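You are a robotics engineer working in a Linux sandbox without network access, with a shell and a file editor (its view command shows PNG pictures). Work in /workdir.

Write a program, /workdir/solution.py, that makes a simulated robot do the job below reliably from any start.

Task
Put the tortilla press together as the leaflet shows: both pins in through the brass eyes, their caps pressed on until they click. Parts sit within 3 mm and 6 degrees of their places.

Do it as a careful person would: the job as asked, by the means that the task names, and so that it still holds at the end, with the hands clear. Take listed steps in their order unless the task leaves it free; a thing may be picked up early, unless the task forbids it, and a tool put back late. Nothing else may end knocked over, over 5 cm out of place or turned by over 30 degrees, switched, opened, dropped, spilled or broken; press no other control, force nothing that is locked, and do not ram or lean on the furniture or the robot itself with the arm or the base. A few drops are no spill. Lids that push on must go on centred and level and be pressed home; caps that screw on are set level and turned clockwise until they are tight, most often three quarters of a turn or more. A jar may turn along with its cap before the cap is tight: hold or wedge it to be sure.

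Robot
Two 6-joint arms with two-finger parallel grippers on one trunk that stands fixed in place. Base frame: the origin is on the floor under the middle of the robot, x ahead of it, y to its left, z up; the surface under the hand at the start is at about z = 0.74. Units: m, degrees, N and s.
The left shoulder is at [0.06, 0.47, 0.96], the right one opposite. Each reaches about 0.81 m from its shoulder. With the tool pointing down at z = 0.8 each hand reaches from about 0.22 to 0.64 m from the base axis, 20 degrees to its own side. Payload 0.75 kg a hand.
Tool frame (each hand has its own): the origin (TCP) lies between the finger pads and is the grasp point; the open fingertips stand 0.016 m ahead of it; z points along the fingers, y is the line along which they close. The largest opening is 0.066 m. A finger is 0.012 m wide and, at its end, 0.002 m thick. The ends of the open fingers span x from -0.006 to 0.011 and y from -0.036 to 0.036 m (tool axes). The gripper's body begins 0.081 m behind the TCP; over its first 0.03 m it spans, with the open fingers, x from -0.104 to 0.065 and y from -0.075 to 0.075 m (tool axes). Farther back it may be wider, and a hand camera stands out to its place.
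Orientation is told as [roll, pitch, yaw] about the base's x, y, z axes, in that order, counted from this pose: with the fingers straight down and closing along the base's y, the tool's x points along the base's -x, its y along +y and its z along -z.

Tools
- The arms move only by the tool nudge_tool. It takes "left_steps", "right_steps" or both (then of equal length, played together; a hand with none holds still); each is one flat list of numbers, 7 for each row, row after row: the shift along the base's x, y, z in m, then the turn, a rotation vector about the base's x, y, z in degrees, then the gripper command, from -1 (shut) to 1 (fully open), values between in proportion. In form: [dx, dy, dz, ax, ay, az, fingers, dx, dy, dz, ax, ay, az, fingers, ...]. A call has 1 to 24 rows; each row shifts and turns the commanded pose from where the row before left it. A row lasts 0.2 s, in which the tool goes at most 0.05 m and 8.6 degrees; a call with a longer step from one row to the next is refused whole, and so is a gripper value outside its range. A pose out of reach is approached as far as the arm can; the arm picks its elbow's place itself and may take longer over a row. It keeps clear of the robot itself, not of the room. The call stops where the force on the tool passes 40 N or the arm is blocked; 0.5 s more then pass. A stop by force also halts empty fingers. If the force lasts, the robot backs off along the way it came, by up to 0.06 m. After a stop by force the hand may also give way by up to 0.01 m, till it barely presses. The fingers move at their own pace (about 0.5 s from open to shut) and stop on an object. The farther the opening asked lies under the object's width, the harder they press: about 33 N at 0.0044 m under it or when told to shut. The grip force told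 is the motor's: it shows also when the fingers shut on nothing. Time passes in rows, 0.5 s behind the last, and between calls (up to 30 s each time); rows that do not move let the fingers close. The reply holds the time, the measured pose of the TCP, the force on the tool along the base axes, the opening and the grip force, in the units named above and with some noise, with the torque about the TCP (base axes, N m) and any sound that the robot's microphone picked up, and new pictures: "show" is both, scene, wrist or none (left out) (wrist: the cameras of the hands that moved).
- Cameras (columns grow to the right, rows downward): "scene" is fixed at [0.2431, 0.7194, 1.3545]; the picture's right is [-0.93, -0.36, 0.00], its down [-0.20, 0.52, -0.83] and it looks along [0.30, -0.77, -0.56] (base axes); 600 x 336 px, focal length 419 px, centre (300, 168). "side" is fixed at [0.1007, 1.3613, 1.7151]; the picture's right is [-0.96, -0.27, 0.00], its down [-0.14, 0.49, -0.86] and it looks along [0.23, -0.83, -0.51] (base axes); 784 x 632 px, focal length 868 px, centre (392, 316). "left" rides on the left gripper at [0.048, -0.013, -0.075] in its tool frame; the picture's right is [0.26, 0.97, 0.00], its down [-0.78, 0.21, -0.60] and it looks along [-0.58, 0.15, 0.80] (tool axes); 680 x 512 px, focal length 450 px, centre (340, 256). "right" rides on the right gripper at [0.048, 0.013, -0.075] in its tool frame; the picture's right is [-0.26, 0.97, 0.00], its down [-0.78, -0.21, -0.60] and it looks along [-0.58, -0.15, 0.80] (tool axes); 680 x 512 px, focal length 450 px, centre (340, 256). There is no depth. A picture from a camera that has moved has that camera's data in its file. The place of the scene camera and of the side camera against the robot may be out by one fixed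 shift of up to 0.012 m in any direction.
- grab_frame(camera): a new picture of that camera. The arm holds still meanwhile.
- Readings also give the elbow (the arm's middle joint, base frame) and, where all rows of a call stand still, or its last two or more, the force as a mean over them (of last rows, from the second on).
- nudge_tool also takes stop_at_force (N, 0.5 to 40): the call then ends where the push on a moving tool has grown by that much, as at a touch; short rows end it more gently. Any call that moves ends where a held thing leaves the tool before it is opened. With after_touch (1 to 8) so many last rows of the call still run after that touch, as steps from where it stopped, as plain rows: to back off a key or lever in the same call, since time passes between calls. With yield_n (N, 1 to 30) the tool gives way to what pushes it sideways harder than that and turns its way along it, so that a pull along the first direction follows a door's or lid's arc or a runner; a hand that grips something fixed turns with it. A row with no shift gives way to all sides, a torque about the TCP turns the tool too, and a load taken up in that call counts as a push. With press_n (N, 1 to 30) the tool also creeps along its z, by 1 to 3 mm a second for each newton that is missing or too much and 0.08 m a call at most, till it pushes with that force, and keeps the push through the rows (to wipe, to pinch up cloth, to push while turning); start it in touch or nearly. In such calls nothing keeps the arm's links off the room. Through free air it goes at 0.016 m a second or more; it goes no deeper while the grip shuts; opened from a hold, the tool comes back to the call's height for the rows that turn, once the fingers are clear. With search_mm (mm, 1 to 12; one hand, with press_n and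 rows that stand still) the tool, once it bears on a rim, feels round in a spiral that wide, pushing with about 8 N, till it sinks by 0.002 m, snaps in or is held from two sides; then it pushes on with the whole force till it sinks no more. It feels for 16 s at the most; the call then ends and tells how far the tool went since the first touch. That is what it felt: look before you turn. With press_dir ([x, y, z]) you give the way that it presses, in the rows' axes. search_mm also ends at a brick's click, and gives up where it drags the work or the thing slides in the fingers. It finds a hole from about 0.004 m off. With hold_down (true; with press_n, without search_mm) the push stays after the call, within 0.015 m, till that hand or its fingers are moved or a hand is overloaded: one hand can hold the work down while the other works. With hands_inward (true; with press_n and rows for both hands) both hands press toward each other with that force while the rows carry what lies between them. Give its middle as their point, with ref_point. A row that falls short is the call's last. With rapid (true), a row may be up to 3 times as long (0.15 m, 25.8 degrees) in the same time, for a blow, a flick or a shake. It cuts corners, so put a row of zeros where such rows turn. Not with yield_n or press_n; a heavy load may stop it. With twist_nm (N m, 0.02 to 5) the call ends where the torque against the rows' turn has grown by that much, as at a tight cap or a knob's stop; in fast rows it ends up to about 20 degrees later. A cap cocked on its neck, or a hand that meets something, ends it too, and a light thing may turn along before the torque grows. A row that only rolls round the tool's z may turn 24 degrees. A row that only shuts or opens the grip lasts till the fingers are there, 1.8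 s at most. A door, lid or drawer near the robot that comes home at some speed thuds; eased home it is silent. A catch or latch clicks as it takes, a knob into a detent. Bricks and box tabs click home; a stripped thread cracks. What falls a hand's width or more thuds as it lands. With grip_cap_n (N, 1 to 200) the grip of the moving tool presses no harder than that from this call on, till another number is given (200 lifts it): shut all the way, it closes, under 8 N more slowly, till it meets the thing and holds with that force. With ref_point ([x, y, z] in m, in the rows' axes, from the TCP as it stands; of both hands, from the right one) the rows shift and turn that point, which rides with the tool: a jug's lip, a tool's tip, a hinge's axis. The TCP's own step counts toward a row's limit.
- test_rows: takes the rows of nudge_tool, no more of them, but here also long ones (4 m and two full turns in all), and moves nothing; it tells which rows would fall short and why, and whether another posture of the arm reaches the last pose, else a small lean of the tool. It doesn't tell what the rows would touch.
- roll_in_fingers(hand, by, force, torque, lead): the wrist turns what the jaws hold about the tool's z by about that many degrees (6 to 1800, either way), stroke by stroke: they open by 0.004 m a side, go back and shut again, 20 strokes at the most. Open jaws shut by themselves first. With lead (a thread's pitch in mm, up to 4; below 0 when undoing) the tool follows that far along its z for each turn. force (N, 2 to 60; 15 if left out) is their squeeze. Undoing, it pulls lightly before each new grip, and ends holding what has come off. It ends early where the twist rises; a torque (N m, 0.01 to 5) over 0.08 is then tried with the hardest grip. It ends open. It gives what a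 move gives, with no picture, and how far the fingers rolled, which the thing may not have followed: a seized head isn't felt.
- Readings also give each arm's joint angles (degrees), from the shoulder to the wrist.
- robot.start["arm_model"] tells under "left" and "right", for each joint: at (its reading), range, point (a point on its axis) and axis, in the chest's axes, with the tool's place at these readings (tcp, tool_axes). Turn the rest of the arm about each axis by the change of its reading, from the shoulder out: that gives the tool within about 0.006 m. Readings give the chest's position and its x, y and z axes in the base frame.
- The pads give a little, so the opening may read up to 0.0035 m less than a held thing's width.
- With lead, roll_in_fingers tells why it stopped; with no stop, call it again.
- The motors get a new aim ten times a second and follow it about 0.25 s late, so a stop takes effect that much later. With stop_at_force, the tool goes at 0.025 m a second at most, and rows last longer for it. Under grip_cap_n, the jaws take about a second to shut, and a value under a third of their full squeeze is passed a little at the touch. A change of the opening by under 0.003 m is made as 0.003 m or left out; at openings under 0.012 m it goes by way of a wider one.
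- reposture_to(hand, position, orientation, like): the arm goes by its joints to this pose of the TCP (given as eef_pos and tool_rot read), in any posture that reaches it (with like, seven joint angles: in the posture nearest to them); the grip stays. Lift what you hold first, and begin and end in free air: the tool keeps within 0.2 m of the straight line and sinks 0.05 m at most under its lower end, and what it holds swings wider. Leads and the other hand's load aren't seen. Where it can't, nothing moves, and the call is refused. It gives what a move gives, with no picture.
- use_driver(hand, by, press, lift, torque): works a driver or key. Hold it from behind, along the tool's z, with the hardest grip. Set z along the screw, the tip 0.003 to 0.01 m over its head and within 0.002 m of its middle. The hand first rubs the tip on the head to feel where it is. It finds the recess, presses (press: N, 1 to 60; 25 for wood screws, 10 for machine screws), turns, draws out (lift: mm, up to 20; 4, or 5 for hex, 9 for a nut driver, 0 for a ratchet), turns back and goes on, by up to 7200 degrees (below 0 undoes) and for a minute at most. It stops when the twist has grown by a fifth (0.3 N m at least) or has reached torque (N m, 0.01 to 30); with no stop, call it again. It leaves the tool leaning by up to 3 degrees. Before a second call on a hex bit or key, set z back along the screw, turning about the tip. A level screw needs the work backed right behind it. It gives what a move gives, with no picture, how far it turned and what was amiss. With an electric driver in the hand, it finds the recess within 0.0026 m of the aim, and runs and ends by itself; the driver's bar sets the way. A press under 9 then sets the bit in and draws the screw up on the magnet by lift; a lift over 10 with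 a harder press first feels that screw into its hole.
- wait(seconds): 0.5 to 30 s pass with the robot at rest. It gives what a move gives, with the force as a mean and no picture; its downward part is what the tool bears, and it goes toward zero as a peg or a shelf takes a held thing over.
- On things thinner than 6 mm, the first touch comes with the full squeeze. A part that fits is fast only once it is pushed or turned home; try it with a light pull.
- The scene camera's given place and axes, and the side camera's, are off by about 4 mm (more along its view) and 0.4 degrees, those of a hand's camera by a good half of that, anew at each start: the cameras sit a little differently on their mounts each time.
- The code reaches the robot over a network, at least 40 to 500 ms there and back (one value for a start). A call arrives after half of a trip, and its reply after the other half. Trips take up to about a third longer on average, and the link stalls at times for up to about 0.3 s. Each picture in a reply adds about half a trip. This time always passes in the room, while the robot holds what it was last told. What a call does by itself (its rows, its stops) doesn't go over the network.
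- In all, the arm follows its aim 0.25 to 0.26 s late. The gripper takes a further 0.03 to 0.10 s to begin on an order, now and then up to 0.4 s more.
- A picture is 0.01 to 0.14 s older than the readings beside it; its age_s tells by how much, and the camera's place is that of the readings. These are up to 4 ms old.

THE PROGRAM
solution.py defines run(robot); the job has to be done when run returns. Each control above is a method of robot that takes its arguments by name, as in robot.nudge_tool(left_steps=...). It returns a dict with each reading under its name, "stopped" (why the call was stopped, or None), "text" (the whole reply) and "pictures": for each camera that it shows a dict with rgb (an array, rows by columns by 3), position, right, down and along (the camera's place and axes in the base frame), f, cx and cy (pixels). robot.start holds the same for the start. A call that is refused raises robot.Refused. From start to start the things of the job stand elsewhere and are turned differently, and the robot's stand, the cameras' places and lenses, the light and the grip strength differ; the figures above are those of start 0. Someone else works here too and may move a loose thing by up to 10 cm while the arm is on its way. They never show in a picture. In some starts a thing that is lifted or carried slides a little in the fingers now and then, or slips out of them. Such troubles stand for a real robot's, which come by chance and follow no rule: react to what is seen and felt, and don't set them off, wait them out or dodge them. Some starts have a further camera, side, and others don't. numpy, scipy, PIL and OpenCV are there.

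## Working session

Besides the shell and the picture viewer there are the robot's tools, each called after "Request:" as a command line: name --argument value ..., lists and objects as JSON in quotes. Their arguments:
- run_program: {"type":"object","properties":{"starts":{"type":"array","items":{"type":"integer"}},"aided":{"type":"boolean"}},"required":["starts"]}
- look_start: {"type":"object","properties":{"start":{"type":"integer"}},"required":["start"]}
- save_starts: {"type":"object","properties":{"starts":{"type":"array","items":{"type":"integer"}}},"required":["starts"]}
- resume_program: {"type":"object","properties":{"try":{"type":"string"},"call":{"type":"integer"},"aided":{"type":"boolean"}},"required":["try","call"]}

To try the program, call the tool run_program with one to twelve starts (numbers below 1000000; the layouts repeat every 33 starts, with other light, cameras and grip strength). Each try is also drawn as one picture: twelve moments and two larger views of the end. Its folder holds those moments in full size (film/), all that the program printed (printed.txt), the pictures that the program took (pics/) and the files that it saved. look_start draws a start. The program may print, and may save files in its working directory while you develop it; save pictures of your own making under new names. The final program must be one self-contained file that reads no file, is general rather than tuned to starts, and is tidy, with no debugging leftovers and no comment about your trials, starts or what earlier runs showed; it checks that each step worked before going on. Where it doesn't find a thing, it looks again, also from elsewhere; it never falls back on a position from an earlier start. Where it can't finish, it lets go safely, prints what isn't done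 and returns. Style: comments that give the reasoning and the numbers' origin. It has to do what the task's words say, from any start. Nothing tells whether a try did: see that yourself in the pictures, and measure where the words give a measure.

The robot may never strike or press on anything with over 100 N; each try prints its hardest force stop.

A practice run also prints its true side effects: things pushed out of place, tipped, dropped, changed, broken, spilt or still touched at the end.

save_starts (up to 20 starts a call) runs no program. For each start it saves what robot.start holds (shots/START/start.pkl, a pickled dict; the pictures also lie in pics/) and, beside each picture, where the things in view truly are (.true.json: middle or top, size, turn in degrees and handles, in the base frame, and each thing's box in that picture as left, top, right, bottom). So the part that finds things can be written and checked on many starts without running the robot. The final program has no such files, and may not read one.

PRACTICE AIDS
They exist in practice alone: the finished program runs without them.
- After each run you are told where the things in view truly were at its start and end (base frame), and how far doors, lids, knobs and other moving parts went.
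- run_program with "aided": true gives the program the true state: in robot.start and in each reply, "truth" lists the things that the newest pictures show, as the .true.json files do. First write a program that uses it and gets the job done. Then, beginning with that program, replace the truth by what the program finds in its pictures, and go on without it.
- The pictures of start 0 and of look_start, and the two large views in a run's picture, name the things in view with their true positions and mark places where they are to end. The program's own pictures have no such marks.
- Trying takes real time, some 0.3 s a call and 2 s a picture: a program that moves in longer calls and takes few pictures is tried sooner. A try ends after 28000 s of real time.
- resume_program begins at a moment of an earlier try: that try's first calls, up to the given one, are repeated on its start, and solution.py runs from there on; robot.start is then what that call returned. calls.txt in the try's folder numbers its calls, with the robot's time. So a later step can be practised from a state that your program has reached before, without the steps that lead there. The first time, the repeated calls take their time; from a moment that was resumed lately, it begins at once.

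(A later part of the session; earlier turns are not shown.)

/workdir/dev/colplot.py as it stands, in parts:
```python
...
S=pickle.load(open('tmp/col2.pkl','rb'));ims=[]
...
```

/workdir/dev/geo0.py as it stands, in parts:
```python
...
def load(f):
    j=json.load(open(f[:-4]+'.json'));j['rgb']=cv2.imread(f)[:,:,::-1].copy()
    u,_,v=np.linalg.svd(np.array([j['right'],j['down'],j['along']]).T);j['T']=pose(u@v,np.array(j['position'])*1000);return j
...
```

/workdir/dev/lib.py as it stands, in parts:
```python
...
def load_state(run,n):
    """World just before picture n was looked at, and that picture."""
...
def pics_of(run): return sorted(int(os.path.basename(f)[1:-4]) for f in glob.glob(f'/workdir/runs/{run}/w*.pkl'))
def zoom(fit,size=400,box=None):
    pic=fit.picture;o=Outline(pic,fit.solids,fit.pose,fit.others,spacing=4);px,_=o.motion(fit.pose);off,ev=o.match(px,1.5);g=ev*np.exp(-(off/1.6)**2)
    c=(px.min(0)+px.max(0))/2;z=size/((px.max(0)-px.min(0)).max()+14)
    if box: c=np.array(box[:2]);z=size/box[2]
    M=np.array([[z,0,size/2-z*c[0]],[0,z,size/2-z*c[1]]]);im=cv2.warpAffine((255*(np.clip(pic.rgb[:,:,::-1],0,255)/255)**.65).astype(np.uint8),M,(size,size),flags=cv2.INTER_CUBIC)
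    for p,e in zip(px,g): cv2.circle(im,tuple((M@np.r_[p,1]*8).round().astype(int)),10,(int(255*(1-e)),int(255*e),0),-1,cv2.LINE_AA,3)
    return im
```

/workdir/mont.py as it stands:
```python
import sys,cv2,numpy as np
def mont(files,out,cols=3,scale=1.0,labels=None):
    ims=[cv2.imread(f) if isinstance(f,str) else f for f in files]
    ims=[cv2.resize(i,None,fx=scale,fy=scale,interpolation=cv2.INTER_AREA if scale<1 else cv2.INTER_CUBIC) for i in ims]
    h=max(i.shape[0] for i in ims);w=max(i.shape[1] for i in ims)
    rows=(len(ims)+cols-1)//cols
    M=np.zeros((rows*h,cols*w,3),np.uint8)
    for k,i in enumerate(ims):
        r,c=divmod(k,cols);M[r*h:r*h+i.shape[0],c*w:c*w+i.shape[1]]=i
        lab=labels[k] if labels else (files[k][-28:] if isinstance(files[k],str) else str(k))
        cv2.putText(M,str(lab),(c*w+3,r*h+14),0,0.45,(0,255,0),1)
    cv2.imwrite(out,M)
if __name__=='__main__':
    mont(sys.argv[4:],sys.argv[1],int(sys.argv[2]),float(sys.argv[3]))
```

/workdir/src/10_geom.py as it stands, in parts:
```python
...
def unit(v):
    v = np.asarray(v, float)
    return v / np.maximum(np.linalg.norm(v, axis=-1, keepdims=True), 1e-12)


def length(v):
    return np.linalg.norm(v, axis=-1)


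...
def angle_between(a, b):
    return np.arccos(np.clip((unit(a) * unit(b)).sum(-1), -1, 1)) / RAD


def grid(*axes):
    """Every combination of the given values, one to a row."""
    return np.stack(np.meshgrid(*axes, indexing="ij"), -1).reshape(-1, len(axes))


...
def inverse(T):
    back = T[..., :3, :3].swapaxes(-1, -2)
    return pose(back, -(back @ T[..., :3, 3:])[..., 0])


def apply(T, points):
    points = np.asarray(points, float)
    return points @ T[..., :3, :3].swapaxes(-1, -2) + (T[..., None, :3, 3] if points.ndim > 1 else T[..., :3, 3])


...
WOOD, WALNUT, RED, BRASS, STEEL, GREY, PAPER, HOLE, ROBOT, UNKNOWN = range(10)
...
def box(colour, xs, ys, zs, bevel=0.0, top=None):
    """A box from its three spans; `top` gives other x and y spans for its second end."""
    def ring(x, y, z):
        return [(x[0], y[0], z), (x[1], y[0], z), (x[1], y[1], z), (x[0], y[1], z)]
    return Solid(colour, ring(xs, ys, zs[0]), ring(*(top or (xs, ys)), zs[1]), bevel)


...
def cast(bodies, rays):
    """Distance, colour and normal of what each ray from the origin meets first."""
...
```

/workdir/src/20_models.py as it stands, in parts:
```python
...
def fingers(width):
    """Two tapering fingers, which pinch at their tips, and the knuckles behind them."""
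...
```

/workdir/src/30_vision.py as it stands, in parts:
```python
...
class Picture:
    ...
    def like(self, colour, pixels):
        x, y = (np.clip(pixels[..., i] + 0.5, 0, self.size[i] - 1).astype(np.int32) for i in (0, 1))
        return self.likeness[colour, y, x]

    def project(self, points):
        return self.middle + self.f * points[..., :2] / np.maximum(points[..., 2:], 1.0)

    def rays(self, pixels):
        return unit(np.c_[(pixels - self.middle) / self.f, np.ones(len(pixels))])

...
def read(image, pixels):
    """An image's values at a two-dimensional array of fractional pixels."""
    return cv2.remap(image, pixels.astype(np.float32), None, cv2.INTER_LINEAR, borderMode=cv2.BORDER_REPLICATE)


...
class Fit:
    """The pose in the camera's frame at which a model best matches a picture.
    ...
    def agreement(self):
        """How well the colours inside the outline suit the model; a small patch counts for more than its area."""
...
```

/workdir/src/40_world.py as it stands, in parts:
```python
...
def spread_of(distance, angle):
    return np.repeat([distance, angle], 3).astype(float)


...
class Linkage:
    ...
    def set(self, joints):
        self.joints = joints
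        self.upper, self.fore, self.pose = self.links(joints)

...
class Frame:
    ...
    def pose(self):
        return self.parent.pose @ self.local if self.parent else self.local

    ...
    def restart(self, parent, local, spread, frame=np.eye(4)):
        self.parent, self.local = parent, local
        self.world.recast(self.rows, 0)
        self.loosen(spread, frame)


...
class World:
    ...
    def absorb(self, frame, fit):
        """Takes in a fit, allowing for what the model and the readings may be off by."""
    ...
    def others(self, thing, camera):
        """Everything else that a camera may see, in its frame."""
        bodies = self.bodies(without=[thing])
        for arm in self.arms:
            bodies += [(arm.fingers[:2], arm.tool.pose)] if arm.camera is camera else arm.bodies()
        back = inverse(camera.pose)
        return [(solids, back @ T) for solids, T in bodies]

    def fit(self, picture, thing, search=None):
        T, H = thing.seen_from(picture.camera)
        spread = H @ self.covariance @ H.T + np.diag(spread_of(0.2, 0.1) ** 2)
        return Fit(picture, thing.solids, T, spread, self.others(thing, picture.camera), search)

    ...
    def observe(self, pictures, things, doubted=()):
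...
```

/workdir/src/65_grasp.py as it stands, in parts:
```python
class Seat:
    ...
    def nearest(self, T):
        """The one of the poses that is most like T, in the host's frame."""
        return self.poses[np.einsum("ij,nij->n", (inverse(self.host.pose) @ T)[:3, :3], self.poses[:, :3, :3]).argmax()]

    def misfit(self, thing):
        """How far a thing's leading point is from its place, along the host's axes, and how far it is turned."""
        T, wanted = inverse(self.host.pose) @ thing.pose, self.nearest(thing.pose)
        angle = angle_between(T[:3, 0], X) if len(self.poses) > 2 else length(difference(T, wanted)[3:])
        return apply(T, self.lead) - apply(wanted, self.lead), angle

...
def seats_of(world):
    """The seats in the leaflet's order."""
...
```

View /workdir/tmp/m1.png

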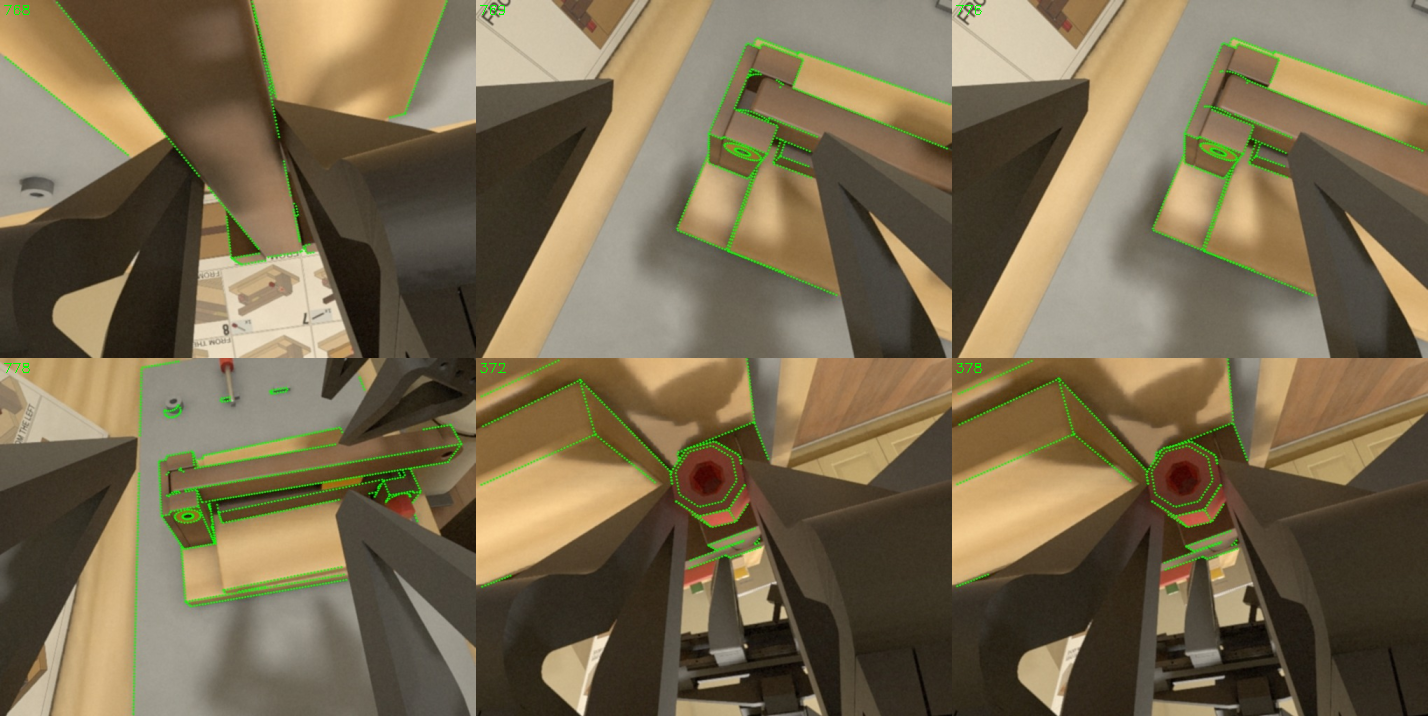

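```bash
cd /workdir && dev/why 015_start11 7 9 | sed 's/| wear block [^|]*| lever/| lever/' | grep -v -E 'confirm|let_go|inspect'; echo; dev/why 015_start23 9 2
```

```text
 213 pick
 216 seen [216] bas:l67/215 pla:l69/188 pin:l73/163 
 221 seen [221] bas:l65/195 pla:l71/159 pin:l70/191 
 225 seen [225] bas:l61/88 pla:l82/183 pin:l71/155 
 225 present left hinge pin
 227 enter left hinge pin [41 104 52.]
 228 seen [228] bas:l29/174 pla:l57/35 pin:l54/155 
 228 TROUBLE the press has moved
--
 569 seen [568, 569] bas:r52/13,l69/182 pla:r93/85,l81/58 lev:r82/199,l78/70 | lever [0 1.2 31.3] 1.4 slip [-2.2 0.2 1.6 1.8 1.6 0.2]
 576 creep right [437 -4 881.] 10.0 2.4
 583 seen [582, 583] bas:r57/17,l70/196 pla:r93/84,l83/63 lev:r81/187,l85/54 | lever [0.7 2.1 16.9] 1.8 slip [-1.4 0.2 1.8 1.8 3.7 0.1]
 583 creep right [436 -4 865.] 30.0 2.4
 592 seen [591, 592] bas:r34/39,l73/189 pla:r93/79,l83/59 lev:r81/185,l89/46 | lever [1.8 -0.6 4.1] 1.3 slip [0 -0 2.7 1.8 2.8 0.4]
 592 creep right [437 -3 854.] 5.0 1.0
 597 TROUBLE the right arm cannot go straight on
--
 669 seen [668, 669] bas:r79/36,l69/218 pla:r93/83,l73/81 lev:r75/156,l87/77 | lever [-0.1 0.4 0.7] 1.3 slip [3.5 1.1 -0.5 -0.1 0.6 0.8]
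 669 creep right [446 -4 854.] 5.0 1.0
 676 seen [675, 676] bas:r90/102,l67/219 pla:r93/76,l79/96 lev:r91/91,l84/111 | lever [2 0.5 3.8] 1.8
 678 seen [678] bas:l68/212 pla:l79/128 boa:l80/43 lev:l83/143 | lever [2.1 0.6 3.4] 1.6
 678 TROUBLE the lever is not home
--
 746 seen [745, 746] bas:r79/39,l67/217 pla:r92/91,l81/73 lev:r84/151,l86/71 | lever [0.6 1.9 0.9] 0.6 slip [3.1 0.3 -1.2 0.9 0.2 -0.1]
 746 creep right [445 -4 853.] 5.0 1.0
 753 seen [752, 753] bas:r85/112,l66/219 pla:r92/114,l80/86 lev:r95/52,l86/106 | lever [1.1 2.3 2.7] 1.5
 755 seen [755] bas:l68/203 pla:l79/127 boa:l77/42 lev:l81/137 | lever [1.7 1.8 3.2] 1.9
 755 TROUBLE the lever is not home
--
 826 seen [825, 826] bas:r88/33,l73/226 pla:r93/75,l83/77 lev:r72/156,l87/63 | lever [1 4.1 0.8] 0.3 slip [2.2 1.1 -2.3 0.7 2.1 0.8]
 826 creep right [443 -4 853.] 5.0 1.0
 835 seen [834, 835] bas:r86/99,l76/227 pla:r94/78,l84/77 lev:r89/93,l86/67 | lever [1.5 1.9 1.6] 0.5
 837 seen [837] bas:l70/206 pla:l77/129 boa:l79/42 lev:l85/134 | lever [2.3 1.1 3.] 1.2
 837 TROUBLE the lever is not home

 314 fit_block wear block block
 314 inspect block
 317 seen [317] boa:r71/153 
 317 keep
 319 seen [319] boa:r76/114 
 319 find block True [693.8 -147 751.5] 22 [-1 0 0.] [(56, 83), (73, 80)]
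 319 plan 3.9 right z [0.7 0.2 -0.7] x [-0.7 -0.2 -0.7] place (array([397.3, 53.5, 802.7]), 11)
 319 pick
 322 seen [322] blo:r0/99 
 322 TROUBLE the block has moved
--
 332 watch
 334 seen [334] bas:l93/56 pla:l0/14 boa:l78/156 lea:l66/23 
 334 fill wear block
 334 fit_block wear block block
 334 inspect block
 336 seen [336] boa:r85/92 
 336 keep
 338 seen [338] bas:r37/41 boa:r74/181 
 338 find block True [709 -80.7 748.2] 40 [-1 0 0.] [(65, 71), (67, 68)]
 338 TROUBLE no hand can bring the block to its place
```

```bash
cd /workdir && dev/mo 015_11 3 0.7 228 675 676 678 836 837; W=170 dev/tr 015_start11 592 600 all | cut -c1-130;  W=170 dev/tr 015_start11 826 833 all | cut -c1-130; for s in 13 2 25 19; do W=400 dev/tr 015_start$s | grep -A1 'confirm lever lever' | grep seen | sed 's/.*| lever \[/lever [/'; done
```

```text
 592 seen [591, 592] bas:r34/39,l73/189 pla:r93/79,l83/59 lev:r81/185,l89/46 | top plate [0.7 0.8 0.2] 0.4 | lever [1.8 -0.6 4.1] 
 592 creep right [437 -3 854.] 5.0 1.0
 593 r [437.8 -2.5 854.4] err [-1.5 -0 0.2 -0.1 0.2 0.] F [-4.3 -4.2 -1.2] w23.3 push 0.0
 594 r [438 -2.1 854.2] err [-2.3 0.4 0 -0.1 0.2 -0.] F [-6.9 -6.6 -0.3] w23.3 push 0.3
 595 r [438.1 -2.2 854.] err [-2.4 0.2 -0.2 -0.1 0.2 0.1] F [-6.8 -5.8 -0.7] w23.3 push 1.0
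 595 let_go right base
 597 width 47.4 F [1.2 1.6 -0.1] grip 0.0
 597 TROUBLE the right arm cannot go straight on
 597 assemble
 597 free_hand left
 597 free_hand right
 597 survey
 826 seen [825, 826] bas:r88/33,l73/226 pla:r93/75,l83/77 lev:r72/156,l87/63 | top plate [0.5 -0.5 -0.8] 0.2 | lever [1 4.1 0.8] 0
 826 creep right [443 -4 853.] 5.0 1.0
 827 r [444.5 -3.7 852.6] err [-0.8 0 -0.1 0.2 0 -0.] F [-2.5 -2.9 0.5] w23.3 push 0.0
 828 r [445.1 -3.6 852.5] err [-1.9 0.1 -0.2 0.2 0.1 -0.] F [-5 -5 1.4] w23.3 push 0.1
 829 r [445.2 -3.5 852.5] err [-2.4 0.1 -0.1 0 0.3 -0.] F [-5.2 -4.9 0.1] w23.3 push 0.5
 830 r [445.3 -3.2 852.5] err [-2.4 0.4 -0.2 -0 0.3 -0.1] F [-6.9 -5.1 2.] w23.3 push 1.0
 830 let_go right base
 832 width 47.4 F [-0.9 -0.8 0.1] grip 0.1
 833 r [427.5 -2.7 910.9] err [0.8 2 1.1 0.5 -0.2 0.2] F [1.4 1.8 -1.] w47.4 
 833 confirm lever lever
lever [0.7 2.5 2.9] 1.4
lever [-0.4 -0.1 0.] 1.6
lever [-0.3 1.5 1.3] 2.0
lever [0.4 -0.2 1.] 1.7[ WARN:0@0.030] global loadsave.cpp:275 findDecoder imread_('/workdir/runs/015_start11/o836.jpg'): can't open/read file: check file path/integrity
Traceback (most recent call last):
  File "/workdir/dev/mo", line 6, in <module>
    mont([cv2.imread(f'/workdir/runs/{run}/o{int(n):03d}.jpg') for n in ns],'/workdir/tmp/m1.png',int(sys.argv[2]),float(sys.argv[3]),ns)
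    ~~~~^^^^^^^^^^^^^^^^^^^^^^^^^^^^^^^^^^^^^^^^^^^^^^^^^^^^^^^^^^^^^^^^^^^^^^^^^^^^^^^^^^^^^^^^^^^^^^^^^^^^^^^^^^^^^^^^^^^^^^^^^^^^^^^^^
  File "/workdir/mont.py", line 4, in mont
    ims=[cv2.resize(i,None,fx=scale,fy=scale,interpolation=cv2.INTER_AREA if scale<1 else cv2.INTER_CUBIC) for i in ims]
         ~~~~~~~~~~^^^^^^^^^^^^^^^^^^^^^^^^^^^^^^^^^^^^^^^^^^^^^^^^^^^^^^^^^^^^^^^^^^^^^^^^^^^^^^^^^^^^^^^
cv2.error: OpenCV(4.12.0) /io/opencv/modules/imgproc/src/resize.cpp:4208: error: (-215:Assertion failed) !ssize.empty() in function 'resize'
```

```bash
cd /workdir && dev/mo 015_11 3 0.7 228 675 676 678 835 837; cat dev/z.py
```

```text
exec(open('/workdir/dev/lib.py').read())
# z.py run:n:thingindex ...
ims=[];labs=[]
for a in sys.argv[1:]:
    run,n,i=a.split(':');w,p=load_state(run,int(n));th=w.things[int(i)]
    for t in w.things[:int(i)]:
        if t.known and t.kind in('base','plate'):
            f=w.fit(p,t)
            if f.quality>.3 and f.size>20: w.absorb(t,f)
    f=w.fit(p,th);ims.append(zoom(f,600));labs.append('%s q%d a%d n%d'%(a,100*f.quality,100*f.agreement(),f.size))
mont(ims,'tmp/m1.png',2,1,labs)
```

View /workdir/tmp/m1.png

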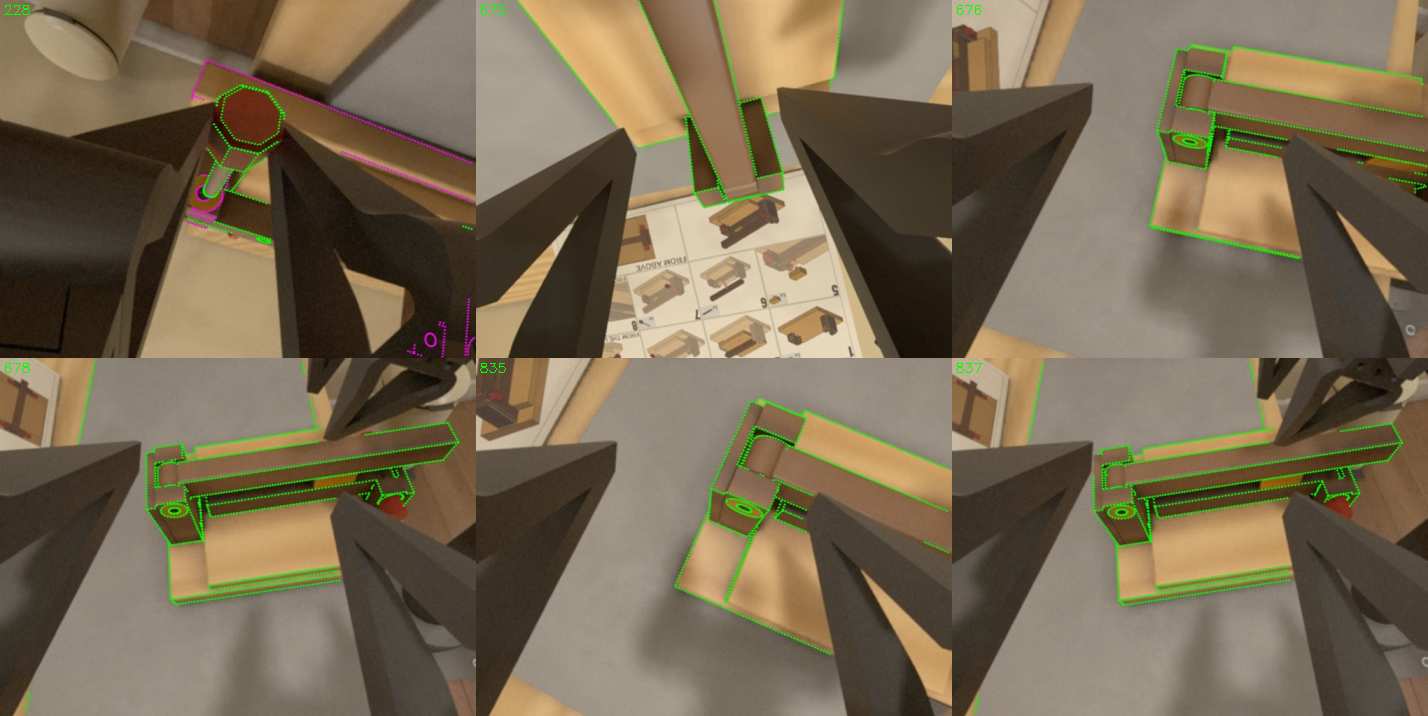

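```bash
cd /workdir && for r in runs/015_*; do echo $r $(stat -c %y $r/trace.txt | cut -c12-19) $(stat -c %y $r/film.png | cut -c12-19) $(ls $r/pics/*.png | wc -l) $(tail -1 $r/trace.txt); done; ls -l --time-style=full-iso runs/015_start6/pics/*.png | awk '{print $7,$9}' | sort | awk 'NR%30==1' | cut -c1-8,19-; df -h /workdir | tail -1; du -sh runs; cat dev/colstat.py dev/qstat.py
```

```text
runs/015_start11 04:21:09 00:00:00 203 839 cpu 111.097836614
runs/015_start13 04:11:09 00:00:00 133 594 cpu 88.028390246
runs/015_start19 03:56:03 00:00:00 111 486 cpu 79.085394431
runs/015_start2 03:57:32 00:00:00 126 509 cpu 80.876745433
runs/015_start23 03:52:07 00:00:00 99 395 cpu 91.933257315
runs/015_start25 04:08:46 00:00:00 141 586 cpu 93.680691342
runs/015_start28 03:47:24 00:00:00 132 468 cpu 93.831988697
runs/015_start6 04:32:36 00:00:00 231 1019 cpu 145.830217918
00:00:00 runs/015_start6/pics/000_left.png
00:00:00 runs/015_start6/pics/104_left.png
00:00:00 runs/015_start6/pics/259_left.png
00:00:00 runs/015_start6/pics/425_right.png
00:00:00 runs/015_start6/pics/590_right.png
00:00:00 runs/015_start6/pics/705_left.png
00:00:00 runs/015_start6/pics/836_left.png
00:00:00 runs/015_start6/pics/925_left.png
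/dev/vda        252G  3.9G   78G   5% /
1.9G	runs
exec(open('/workdir/dev/lib.py').read())
S={c:[] for c in range(10)};out=[]
for run in sys.argv[1:]:
  for n in pics_of(run)[2:]:
    w,p=load_state(run,n);o=''
    for th in w.things:
        if th.known and th.kind!='leaflet':
            f=w.fit(p,th)
            if f.size>40 and f.quality>.33:
                w.absorb(th,f);a=f.agreement();o+=' %s s%d a%d'%(th.kind[:3],100*f.quality/a,100*a)
                px=grid(range(4,676,6),range(4,508,6)).astype(float);cs=[]
                for d in((0,0),(4,0),(-4,0),(0,4),(0,-4)):
                    r=p.rays(px+d);D,c,_=cast([(f.solids,f.pose)],r);cs.append(np.where(D<cast(f.others,r)[0],c,UNKNOWN))
                cs=np.array(cs);ok=(cs==cs[0]).all(0)&(cs[0]!=UNKNOWN)
                if ok.any():
                  r,g,b=(read(p.logs,px[ok][None])[0]-p.camera.grey).T;m=np.c_[r,g-b,r-g-(g-b)/3]
                  for c in set(cs[0][ok]): v=m[cs[0][ok]==c];S[c].append(v[np.random.randint(len(v),size=min(200,4*len(v)))])
    out.append(f'{n}:{o}')
print(' |'.join(out));pickle.dump({c:np.vstack(v) for c,v in S.items() if v},open('tmp/col2.pkl','wb'))
exec(open('/workdir/dev/lib.py').read())
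R={};W={};rng=np.random.default_rng(0)
for run in sys.argv[1:]:
  for n in pics_of(run)[2:]:
    w,p=load_state(run,n)
    for th in w.things:
        if th.known and th.kind not in('leaflet','board'):
            f=w.fit(p,th)
            if f.size>30:
                R.setdefault(th.kind,[]).append(f.quality)
                old=th.local;d=rng.normal(size=3)*(1,1,0);th.local=th.local@shift(*inverse(th.pose)[:3,:3]@(unit(d)*rng.uniform(8,30)))
                g=w.fit(p,th);th.local=old
                if g.size>30: W.setdefault(th.kind,[]).append(g.quality)
                if f.quality>.33: w.absorb(th,f)
for k in R: print(k,'right',np.percentile(R[k],[0,5,15,50,90]),'wrong',np.percentile(W.get(k,[0]),[50,85,95,100]))
```

```bash
cd /workdir && cat > dev/cal4.py <<'E'
exec(open('/workdir/dev/lib.py').read())
# seated parts: per-picture free fits against their seats; prints error along the sight and across it; gathers colours
rows=[];S={c:[] for c in range(10)}
for run in sys.argv[2:]:
  run=run.replace('_','_start')
  for n in pics_of(run)[2:]:
    w,p=load_state(run,n)
    if p.camera.name in('scene','side'): continue
    seats=seats_of(w);fits=[]
    for th in w.things[:2]:
        if th.placed:
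            f=w.fit(p,th)
            if f.size>40 and f.quality>.25: w.absorb(th,f);fits.append((th,f))
    if not fits or fits[0][0] is not w.base: continue
    for th in w.things[3:]:
        if th.placed and th.kind!='leaflet':
            f=w.fit(p,th)
            if f.size>25 and f.quality>.25: fits.append((th,f))
            for s in seats:
                if th in s.things and th.parent is s.host and length(s.misfit(th)[0])<8 and fits[0][1].size>90 and f.size>30:
                    T=inverse(p.camera.pose)@s.host.pose@s.nearest(th.pose)
                    g=Fit(p,th.solids,T,np.diag(spread_of(3,2)**2),w.others(th,p.camera),np.diag(spread_of(.7,1)**2))
                    if g.quality>.4:
                        c=apply(T,g.centre);e=apply(g.pose,g.centre)-c;d=e@unit(c)
                        rows.append((run[9:],n,s.name,g.quality,g.size,length(c),d,length(e-d*unit(c)),*unit(inverse(T)[:3,3]-g.centre)))
    px=grid(range(4,676,6),range(4,508,6)).astype(float)
    for th,f in fits:
        cs=[]
        for d in((0,0),(4,0),(-4,0),(0,4),(0,-4)):
            r=p.rays(px+d);D,c,_=cast([(f.solids,f.pose)],r);hit=np.isfinite(D);O=np.full(len(r),np.inf);O[hit]=cast(f.others,r[hit])[0];cs.append(np.where(D<O,c,UNKNOWN))
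        cs=np.array(cs);ok=(cs==cs[0]).all(0)&(cs[0]!=UNKNOWN)
        if ok.any():
            r,g,b=(read(p.logs,px[ok][None])[0]-p.camera.grey).T;m=np.c_[r,g-b,r-g-(g-b)/3,p.like(cs[0][ok],px[ok]),np.full(len(r),int(run[9:])),np.full(len(r),n)]
            for c in set(cs[0][ok]): v=m[cs[0][ok]==c];S[c].append(v[np.random.randint(len(v),size=min(60,4*len(v)))])
pickle.dump((rows,{c:np.vstack(v) for c,v in S.items() if v}),open(sys.argv[1],'wb'))
E
(OMP_NUM_THREADS=1 python3 dev/cal4.py tmp/c4a.pkl 015_2 015_13 015_11 015_23 > tmp/c4a.log 2>&1 &) ; (OMP_NUM_THREADS=1 python3 dev/cal4.py tmp/c4b.pkl 015_25 015_19 015_28 013_32 > tmp/c4b.log 2>&1 &) ; cat dev/colplot.py; for s in 2 13 25; do dev/why 015_start$s 6; done
```

```text
exec(open('/workdir/dev/lib.py').read())
S=pickle.load(open('tmp/col2.pkl','rb'));ims=[]
COL={WOOD:(0,160,255),WALNUT:(120,0,120),RED:(0,0,220),BRASS:(0,170,0),STEEL:(255,120,0),GREY:(110,110,110),HOLE:(0,0,0)}
for j,lo,hi in((1,-.3,2.0),(2,-.3,.9)):
    im=np.full((600,700,3),255,np.uint8);f=lambda a,b:(int((a+2.4)/3.4*700),int(600-(b-lo)/(hi-lo)*600))
    for a in np.arange(-2,1,.5): cv2.line(im,f(a,lo),f(a,hi),(220,)*3);cv2.putText(im,'%.1f'%a,f(a,lo+.01),0,.4,(0,0,0))
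    for b in np.arange(-.2,hi,.2): cv2.line(im,f(-3,b),f(1,b),(220,)*3);cv2.putText(im,'%.1f'%b,f(-2.4,b),0,.4,(0,0,0))
    for c,col in COL.items():
        for v in S[c][np.random.randint(len(S[c]),size=2500)]: cv2.circle(im,f(v[0],v[j]),1,col,-1)
    for c,*R in COLOURS:
        if c in COL: cv2.rectangle(im,f(R[0][0],R[j][0]),f(R[0][1],R[j][1]),COL[c])
    ims.append(im)
mont(ims,'tmp/m1.png',2,1,['yellowness','redness'])
 35 find cap True [330.2 233.3 762.] -89 [-0 -0 1.] [(81, 58)]
 35 inspect plate
 37 seen [37] bas:l85/50 pla:l86/353 boa:l84/112 
 37 plan 2.1 left z [-0 0 -1.] x [-1 -0 0.] place (array([538.4, 272.2, 771.6]), -119)
 37 pick
 39 seen [39] pla:l4/315 
 39 TROUBLE the plate has moved
 291 fit_block wear block block
 291 inspect block
 293 seen [293] boa:r76/85 
 293 keep
 296 seen [296] boa:r85/65 
 296 find block False [715.2 -174.4 759.9] -79 [0 1 -0.] []
 296 TROUBLE the block is not where it was
 482 inspect cap
 484 seen [484] bas:l77/230 pla:l67/95 boa:l71/99 
 484 find cap False [330.7 181.2 762.] -89 [0 0 1.] []
 484 keep
 486 seen [486] bas:l75/64 boa:l84/81 
 486 find cap False [330.7 181.1 762.] -89 [0 0 1.] []
 486 TROUBLE the cap is not where it was
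```

```bash
cd /workdir && python3 - <<'E'
import cv2
from mont import mont
L=[('015_start13',293),('015_start13',296),('015_start25',484),('015_start25',486),('015_start23',338),('015_start6',278)]
mont([cv2.imread(f'runs/{r}/o{n:03d}.jpg') for r,n in L],'tmp/m1.png',3,.7,[f'{r}:{n}' for r,n in L])
E
W=150 dev/tr 015_start25 486 510 | grep -E 'find|inspect'; W=150 dev/tr 015_start13 296 330 | grep -E 'find|inspect|plan'
```

```text
 486 find cap False [330.7 181.1 762.] -89 [0 0 1.] []
 493 find cap False [330.8 181 762.] -89 [0 0 1.] []
 495 find cap False [330.8 181 762.] -89 [0 0 1.] []
 498 find cap True [365.4 -54.7 801.9] -152 [0.3 0.1 1.] [(62, 31)]
 500 inspect cap
 504 find cap True [364.6 -53.3 803.3] -64 [0 -0 1.] [(84, 61), (63, 115)]
 296 find block False [715.2 -174.4 759.9] -79 [0 1 -0.] []
 302 find block True [717.6 -173.3 755.6] -77 [0 1 0.] [(71, 23)]
 309 inspect block
 313 find block True [703.9 -173.9 759.] 105 [0 1 -0.] [(49, 83), (66, 76)]
 313 plan 3.4 right z [0.6 0.2 -0.8] x [-0.8 -0.2 -0.6] place (array([424.8, 43.3, 810.8]), 178)
```

View /workdir/tmp/m1.png

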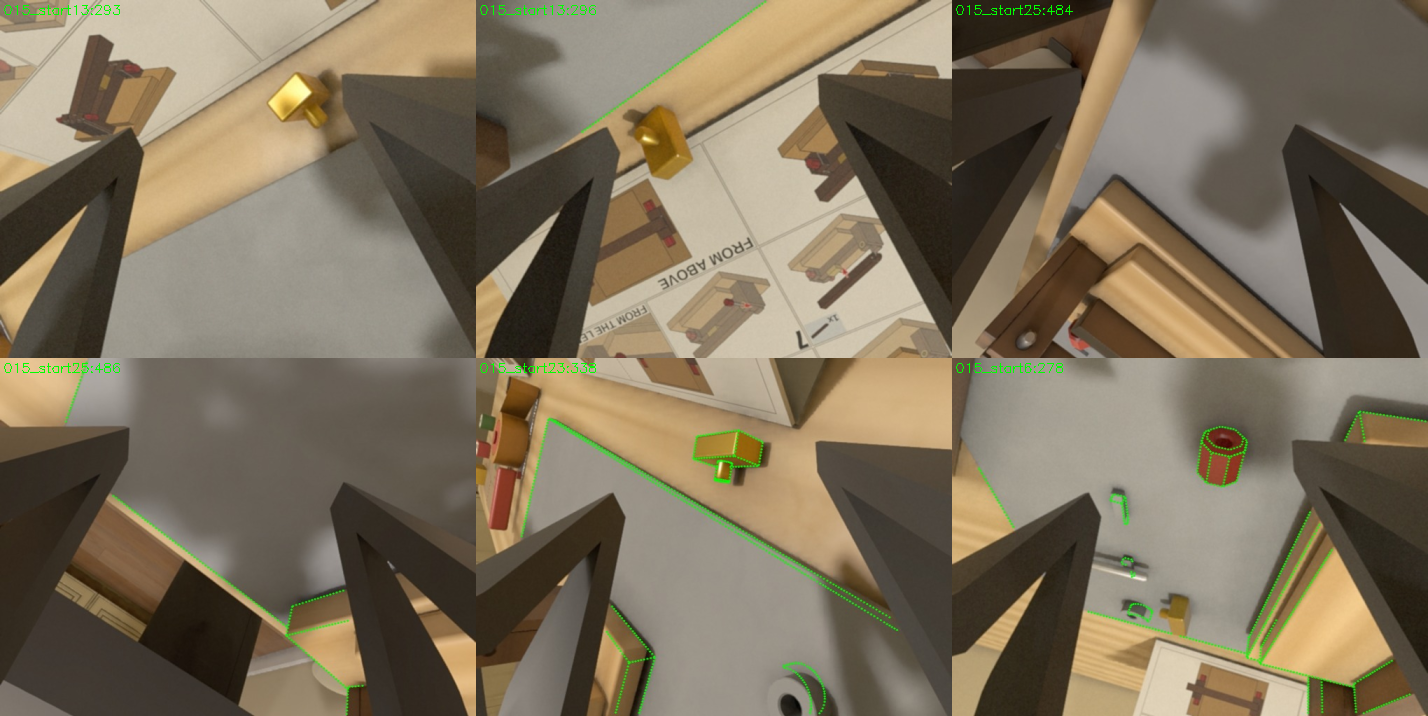

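```bash
cd /workdir && W=130 dev/tr 015_start25 455 484 | grep -v 'seen'; cat dev/dbgfind.py; OMP_NUM_THREADS=1 python3 dev/dbgfind.py 015_13:293:5 015_13:296:5 | cut -c1-150
```

```text
 456 creep right [320 -108 857.] 24.0 2.4 4.0
 463 creep right [322 -84 857.] 24.0 2.4 4.0
 470 creep right [324 -59 857.] 18.7 2.4 4.0
 478 let_go right base
 481 confirm lever pin pin
 482 fill lever cap
 482 fit_cap lever cap cap
 482 inspect cap
 484 find cap False [330.7 181.2 762.] -89 [0 0 1.] []
 484 keep
exec(open('/workdir/dev/lib.py').read())
run,n,i=sys.argv[1].split(':');run=run.replace('_','_start');w,p=load_state(run,int(n));th=w.things[int(i)]
p.camera.balance(p);w.observe([p],[t for t in w.things[:3] if t is not th]);print([(t.kind,apply(t.pose,t.middle).round()) for t in w.things[5:] if t.known])
near=apply(th.pose,th.middle) if th.known else None
of=World.fit
def f(s,pic,t,search=None):
    r=of(s,pic,t,search);T=pic.camera.pose@r.pose;print(apply(t.pose,t.middle).round(),'%.0f'%yaw_of(t.pose),t.pose[2,:3],'->',apply(T,t.middle).round(),'%.0f'%yaw_of(T),'q%.2f w%.2f'%(r.quality,getattr(r,'weakest',0)));return r
World.fit=f
print(w.find(th,[p],near))
[('block', array([ 715., -174.,  760.])), ('pin', array([527., -15., 806.])), ('pin', array([ 456., -344.,  760.])), ('cap', array([528.,  34., 806.])
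[ 707. -170.  760.] 0 [0. 1. 0.] -> [ 703. -165.  759.] 5 q0.24 w0.40
[ 710. -169.  752.] -90 [-1.  0.  0.] -> [ 700. -165.  751.] 6 q0.18 w0.33
[ 705. -175.  754.] -45 [0. 0. 1.] -> [ 706. -182.  754.] -37 q0.15 w0.29
[ 711. -171.  754.] 135 [ 0.  0. -1.] -> [ 711. -176.  754.] 137 q0.15 w0.29
[ 710. -177.  760.] -90 [0. 1. 0.] -> [ 706. -176.  760.] -90 q0.19 w0.34
[ 707. -174.  754.] 158 [0.   0.62 0.79] -> [ 707. -183.  753.] 164 q0.11 w0.25
[ 712. -175.  752.] 180 [-1.  0.  0.] -> [ 718. -178.  753.] 180 q0.13 w0.31
[ 709. -175.  760.] -22 [0. 1. 0.] -> [ 710. -176.  760.] -36 q0.20 w0.34
[ 710. -175.  754.] 135 [0. 0. 1.] -> [ 712. -174.  755.] 132 q0.14 w0.24
[ 708. -177.  754.] 135 [0.   0.62 0.79] -> [ 703. -180.  754.] 145 q0.17 w0.31
[ 708. -175.  754.] -45 [ 0.  0. -1.] -> [ 703. -179.  754.] -49 q0.15 w0.28
[ 710. -174.  752.] 135 [-1.  0.  0.] -> [ 716. -174.  752.] -93 q0.16 w0.26
[ 709. -171.  754.] 158 [0. 0. 1.] -> [ 703. -184.  754.] 150 q0.16 w0.33
[ 705. -177.  760.] 90 [0. 1. 0.] -> [ 704. -177.  759.] 95 q0.32 w0.43
False
```

```bash
cd /workdir && W=150 dev/tr 015_start25 0 330 | grep -E 'find cap|inspect cap|plan|put_down|fill'; cat tmp/c4a.log tmp/c4b.log; ls -la tmp/c4*.pkl
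```

```text
 7 find cap False [0 -0 0.] 0 [0 0 1.] []
 7 find cap False [0 -0 0.] 0 [0 0 1.] []
 9 find cap False [0 -0 0.] 0 [0 0 1.] []
 9 find cap False [0 -0 0.] 0 [0 0 1.] []
 12 find cap False [0 -0 0.] 0 [0 0 1.] []
 12 find cap False [0 -0 0.] 0 [0 0 1.] []
 14 find cap True [331.7 88.1 762.] -90 [0 -0 1.] [(83, 29)]
 14 find cap False [0 -0 0.] 0 [0 0 1.] []
 17 find cap False [0 -0 0.] 0 [0 0 1.] []
 19 find cap False [0 -0 0.] 0 [0 0 1.] []
 21 find cap False [0 -0 0.] 0 [0 0 1.] []
 23 find cap False [0 -0 0.] 0 [0 0 1.] []
 25 find cap False [0 -0 0.] 0 [0 0 1.] []
 27 find cap False [0 -0 0.] 0 [0 0 1.] []
 30 find cap False [0 -0 0.] 0 [0 0 1.] []
 32 find cap False [0 -0 0.] 0 [0 0 1.] []
 34 find cap False [0 -0 0.] 0 [0 0 1.] []
 36 find cap False [0 -0 0.] 0 [0 0 1.] []
 38 find cap True [330.9 176.5 762.] -89 [-0 -0 1.] [(73, 54)]
 38 inspect cap
 40 find cap True [331.7 88.1 762.1] 90 [0 0 1.] [(74, 114)]
 40 plan 2.0 left z [-0 0 -1.] x [0 -1 -0.] place (array([408.7, 223.2, 777.4]), 59)
 49 put_down left [409 223 777.]
 62 plan 2.1 right z [-0 -0.6 -0.8] x [-0 -0.8 0.6] place (array([324.5, -291.4, 766.9]), 120)
 72 put_down right [427 -231 766.]
 86 plan 2.1 left z [0.1 -0.2 -1.] x [-0.5 0.8 -0.3] place (array([539.8, 216.8, 771.4]), -89)
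 96 put_down left [628 218 751.]
 132 fill top plate
 134 plan 0.1 left z [0.4 0 -0.9] x [-0.9 -0 -0.4] place None
 202 fill hinge pin
 204 plan 0.0 right z [-0 0.6 -0.8] x [0 -0.8 -0.6] place None
 262 fill hinge cap
 262 inspect cap
 265 find cap True [331.6 185.2 761.9] -81 [0 0 1.] [(62, 42)]
 265 plan 0.4 left z [0.1 -0.7 -0.7] x [-0.1 0.7 -0.7] place None
 314 fill wear block
 318 plan 0.1 right z [0.3 0.2 -0.9] x [0.8 0.4 0.4] place Nonels: cannot access 'tmp/c4*.pkl': No such file or directory
```

```bash
cd /workdir && sleep 200; cat tmp/c4a.log tmp/c4b.log; ls -la tmp/c4*.pkl; cat > tmp/c4.py <<'E'
import pickle,numpy as np
np.set_printoptions(suppress=True,linewidth=200,precision=2)
rows=[];S={}
for f in 'ab':
    r,s=pickle.load(open(f'tmp/c4{f}.pkl','rb'));rows+=r
    for c in s: S[c]=np.vstack([S[c],s[c]]) if c in S else s[c]
for name in sorted({r[2] for r in rows}):
    a=np.array([r[3:] for r in rows if r[2]==name]);print(name,len(a),'q',np.percentile(a[:,0],[10,50,90]),'depth%',np.percentile(100*a[:,3]/a[:,2],[10,30,50,70,90]),'across',np.percentile(a[:,4],[50,90]))
pickle.dump(S,open('tmp/col2.pkl','wb'))
for c in S: print(c,len(S[c]),'like<.5: %.2f'%(S[c][:,3]<.5).mean())
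E
python3 tmp/c4.py && python3 dev/colplot.py
```

```text
-rw-r--r-- 1 agent agent 5624611 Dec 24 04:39 tmp/c4a.pkl
-rw-r--r-- 1 agent agent 4077957 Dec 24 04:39 tmp/c4b.pkl
hinge cap 36 q [0.66 0.82 0.87] depth% [-1.65 -1.09 -0.84 -0.67 -0.23] across [0.58 0.86]
hinge pin 86 q [0.64 0.76 0.82] depth% [-1.99 -1.35 -0.88 -0.45  0.18] across [0.75 1.  ]
lever 90 q [0.7  0.84 0.9 ] depth% [-1.19 -0.46 -0.09  0.4   1.17] across [1.08 2.64]
lever cap 3 q [0.76 0.81 0.83] depth% [-2.17 -2.1  -2.04 -1.79 -1.55] across [0.32 0.38]
lever pin 20 q [0.73 0.78 0.84] depth% [-2.08 -1.61 -0.99 -0.55 -0.21] across [0.61 0.77]
wear block 13 q [0.52 0.67 0.84] depth% [-0.44  0.24  0.77  1.06  3.58] across [0.71 1.66]
0 64972 like<.5: 0.03
1 80720 like<.5: 0.03
2 28992 like<.5: 0.02
3 13932 like<.5: 0.06
4 7888 like<.5: 0.02
7 4732 like<.5: 0.09Traceback (most recent call last):
  File "/workdir/dev/colplot.py", line 9, in <module>
    for v in S[c][np.random.randint(len(S[c]),size=2500)]: cv2.circle(im,f(v[0],v[j]),1,col,-1)
             ~^^^
KeyError: 5
```

```bash
cd /workdir && cat > dev/crops2.py <<'E'
exec(open('/workdir/dev/lib.py').read())
# crops2.py cols size run:n:thing ...   the fit from the state as it was (no jolt); with 's' suffix: from the seat
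ims=[];labs=[];S=int(sys.argv[2])
for a in sys.argv[3:]:
    run,n,i,*m=a.split(':');run=run.replace('_','_start');w,p=load_state(run,int(n));th=min([t for t in w.things if t.kind.startswith(i)],key=lambda t:angle_between(apply(inverse(p.camera.pose)@t.pose,t.middle),(0,-.2,1)))
    w.observe([p],[t for t in w.things[:3] if t is not th])
    if m:
        s=min([s for s in seats_of(w) if th in s.things],key=lambda s:length(s.misfit(th)[0]));th.restart(s.host,s.nearest(th.pose),(.4,.4,.4,.3,.3,2))
    f=w.fit(p,th);px=p.project(apply(f.pose,th.skin));c=(px.min(0)+px.max(0))/2
    if f.size<1: continue
    ims.append(zoom(f,S,(*c,1.3*np.ptp(px,axis=0).max()) if th.small else None));labs.append('%s q%d a%d'%(a,100*f.quality,100*f.agreement()))
mont(ims,'tmp/m1.png',int(sys.argv[1]),1,labs)
E
OMP_NUM_THREADS=1 python3 dev/crops2.py 4 350 015_28:386:blo 015_28:390:blo 015_28:391:blo 015_28:398:blo 015_6:630:blo:s 015_6:631:blo:s 015_6:633:blo:s 015_11:228:bas
```

```text
(no output)
```

View /workdir/tmp/m1.png

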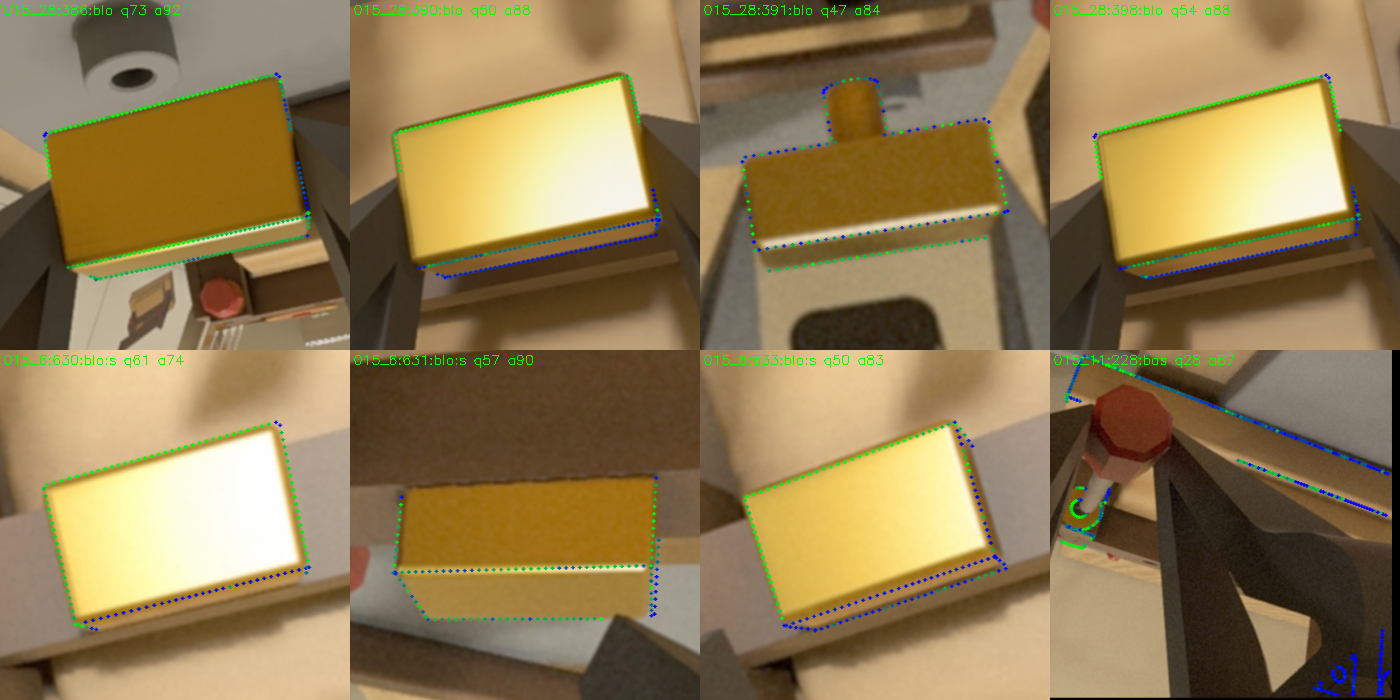

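```bash
cd /workdir && cat > tmp/f1.py <<'E'
exec(open('/workdir/dev/lib.py').read())
ims=[]
def extra(width):
    def span(side, inner, outer): return side * (width / 2 + inner), side * (width / 2 + outer)
    return [box(ROBOT,(-17,17),span(s,12,60),(-60,-40)) for s in (-1,1)]
for run,n in (('015_start11',228),('015_start6',372),('015_start25',484),('015_start28',386)):
    w,p=load_state(run,n);a=[a for a in w.arms if a.camera is p.camera][0]
    im=(255*(np.clip(p.rgb[:,:,::-1],0,255)/255.)**.5).astype(np.uint8).copy()
    px=grid(range(680),range(512)).astype(float);T=inverse(a.camera.local)
    for S,col in ((a.fingers[:2],(0,255,0)),(a.fingers[2:],(255,0,0)),(extra(a.width),(0,0,255))):
        m=np.isfinite(cast([(S,T)],p.rays(px))[0]).reshape(680,512).T.astype(np.uint8).copy()
        cv2.drawContours(im,cv2.findContours(m,cv2.RETR_LIST,cv2.CHAIN_APPROX_NONE)[0],-1,col,1)
    ims.append(im)
mont(ims,'tmp/m1.png',2,.9)
E
python3 tmp/f1.py
```

```text
(no output)
```

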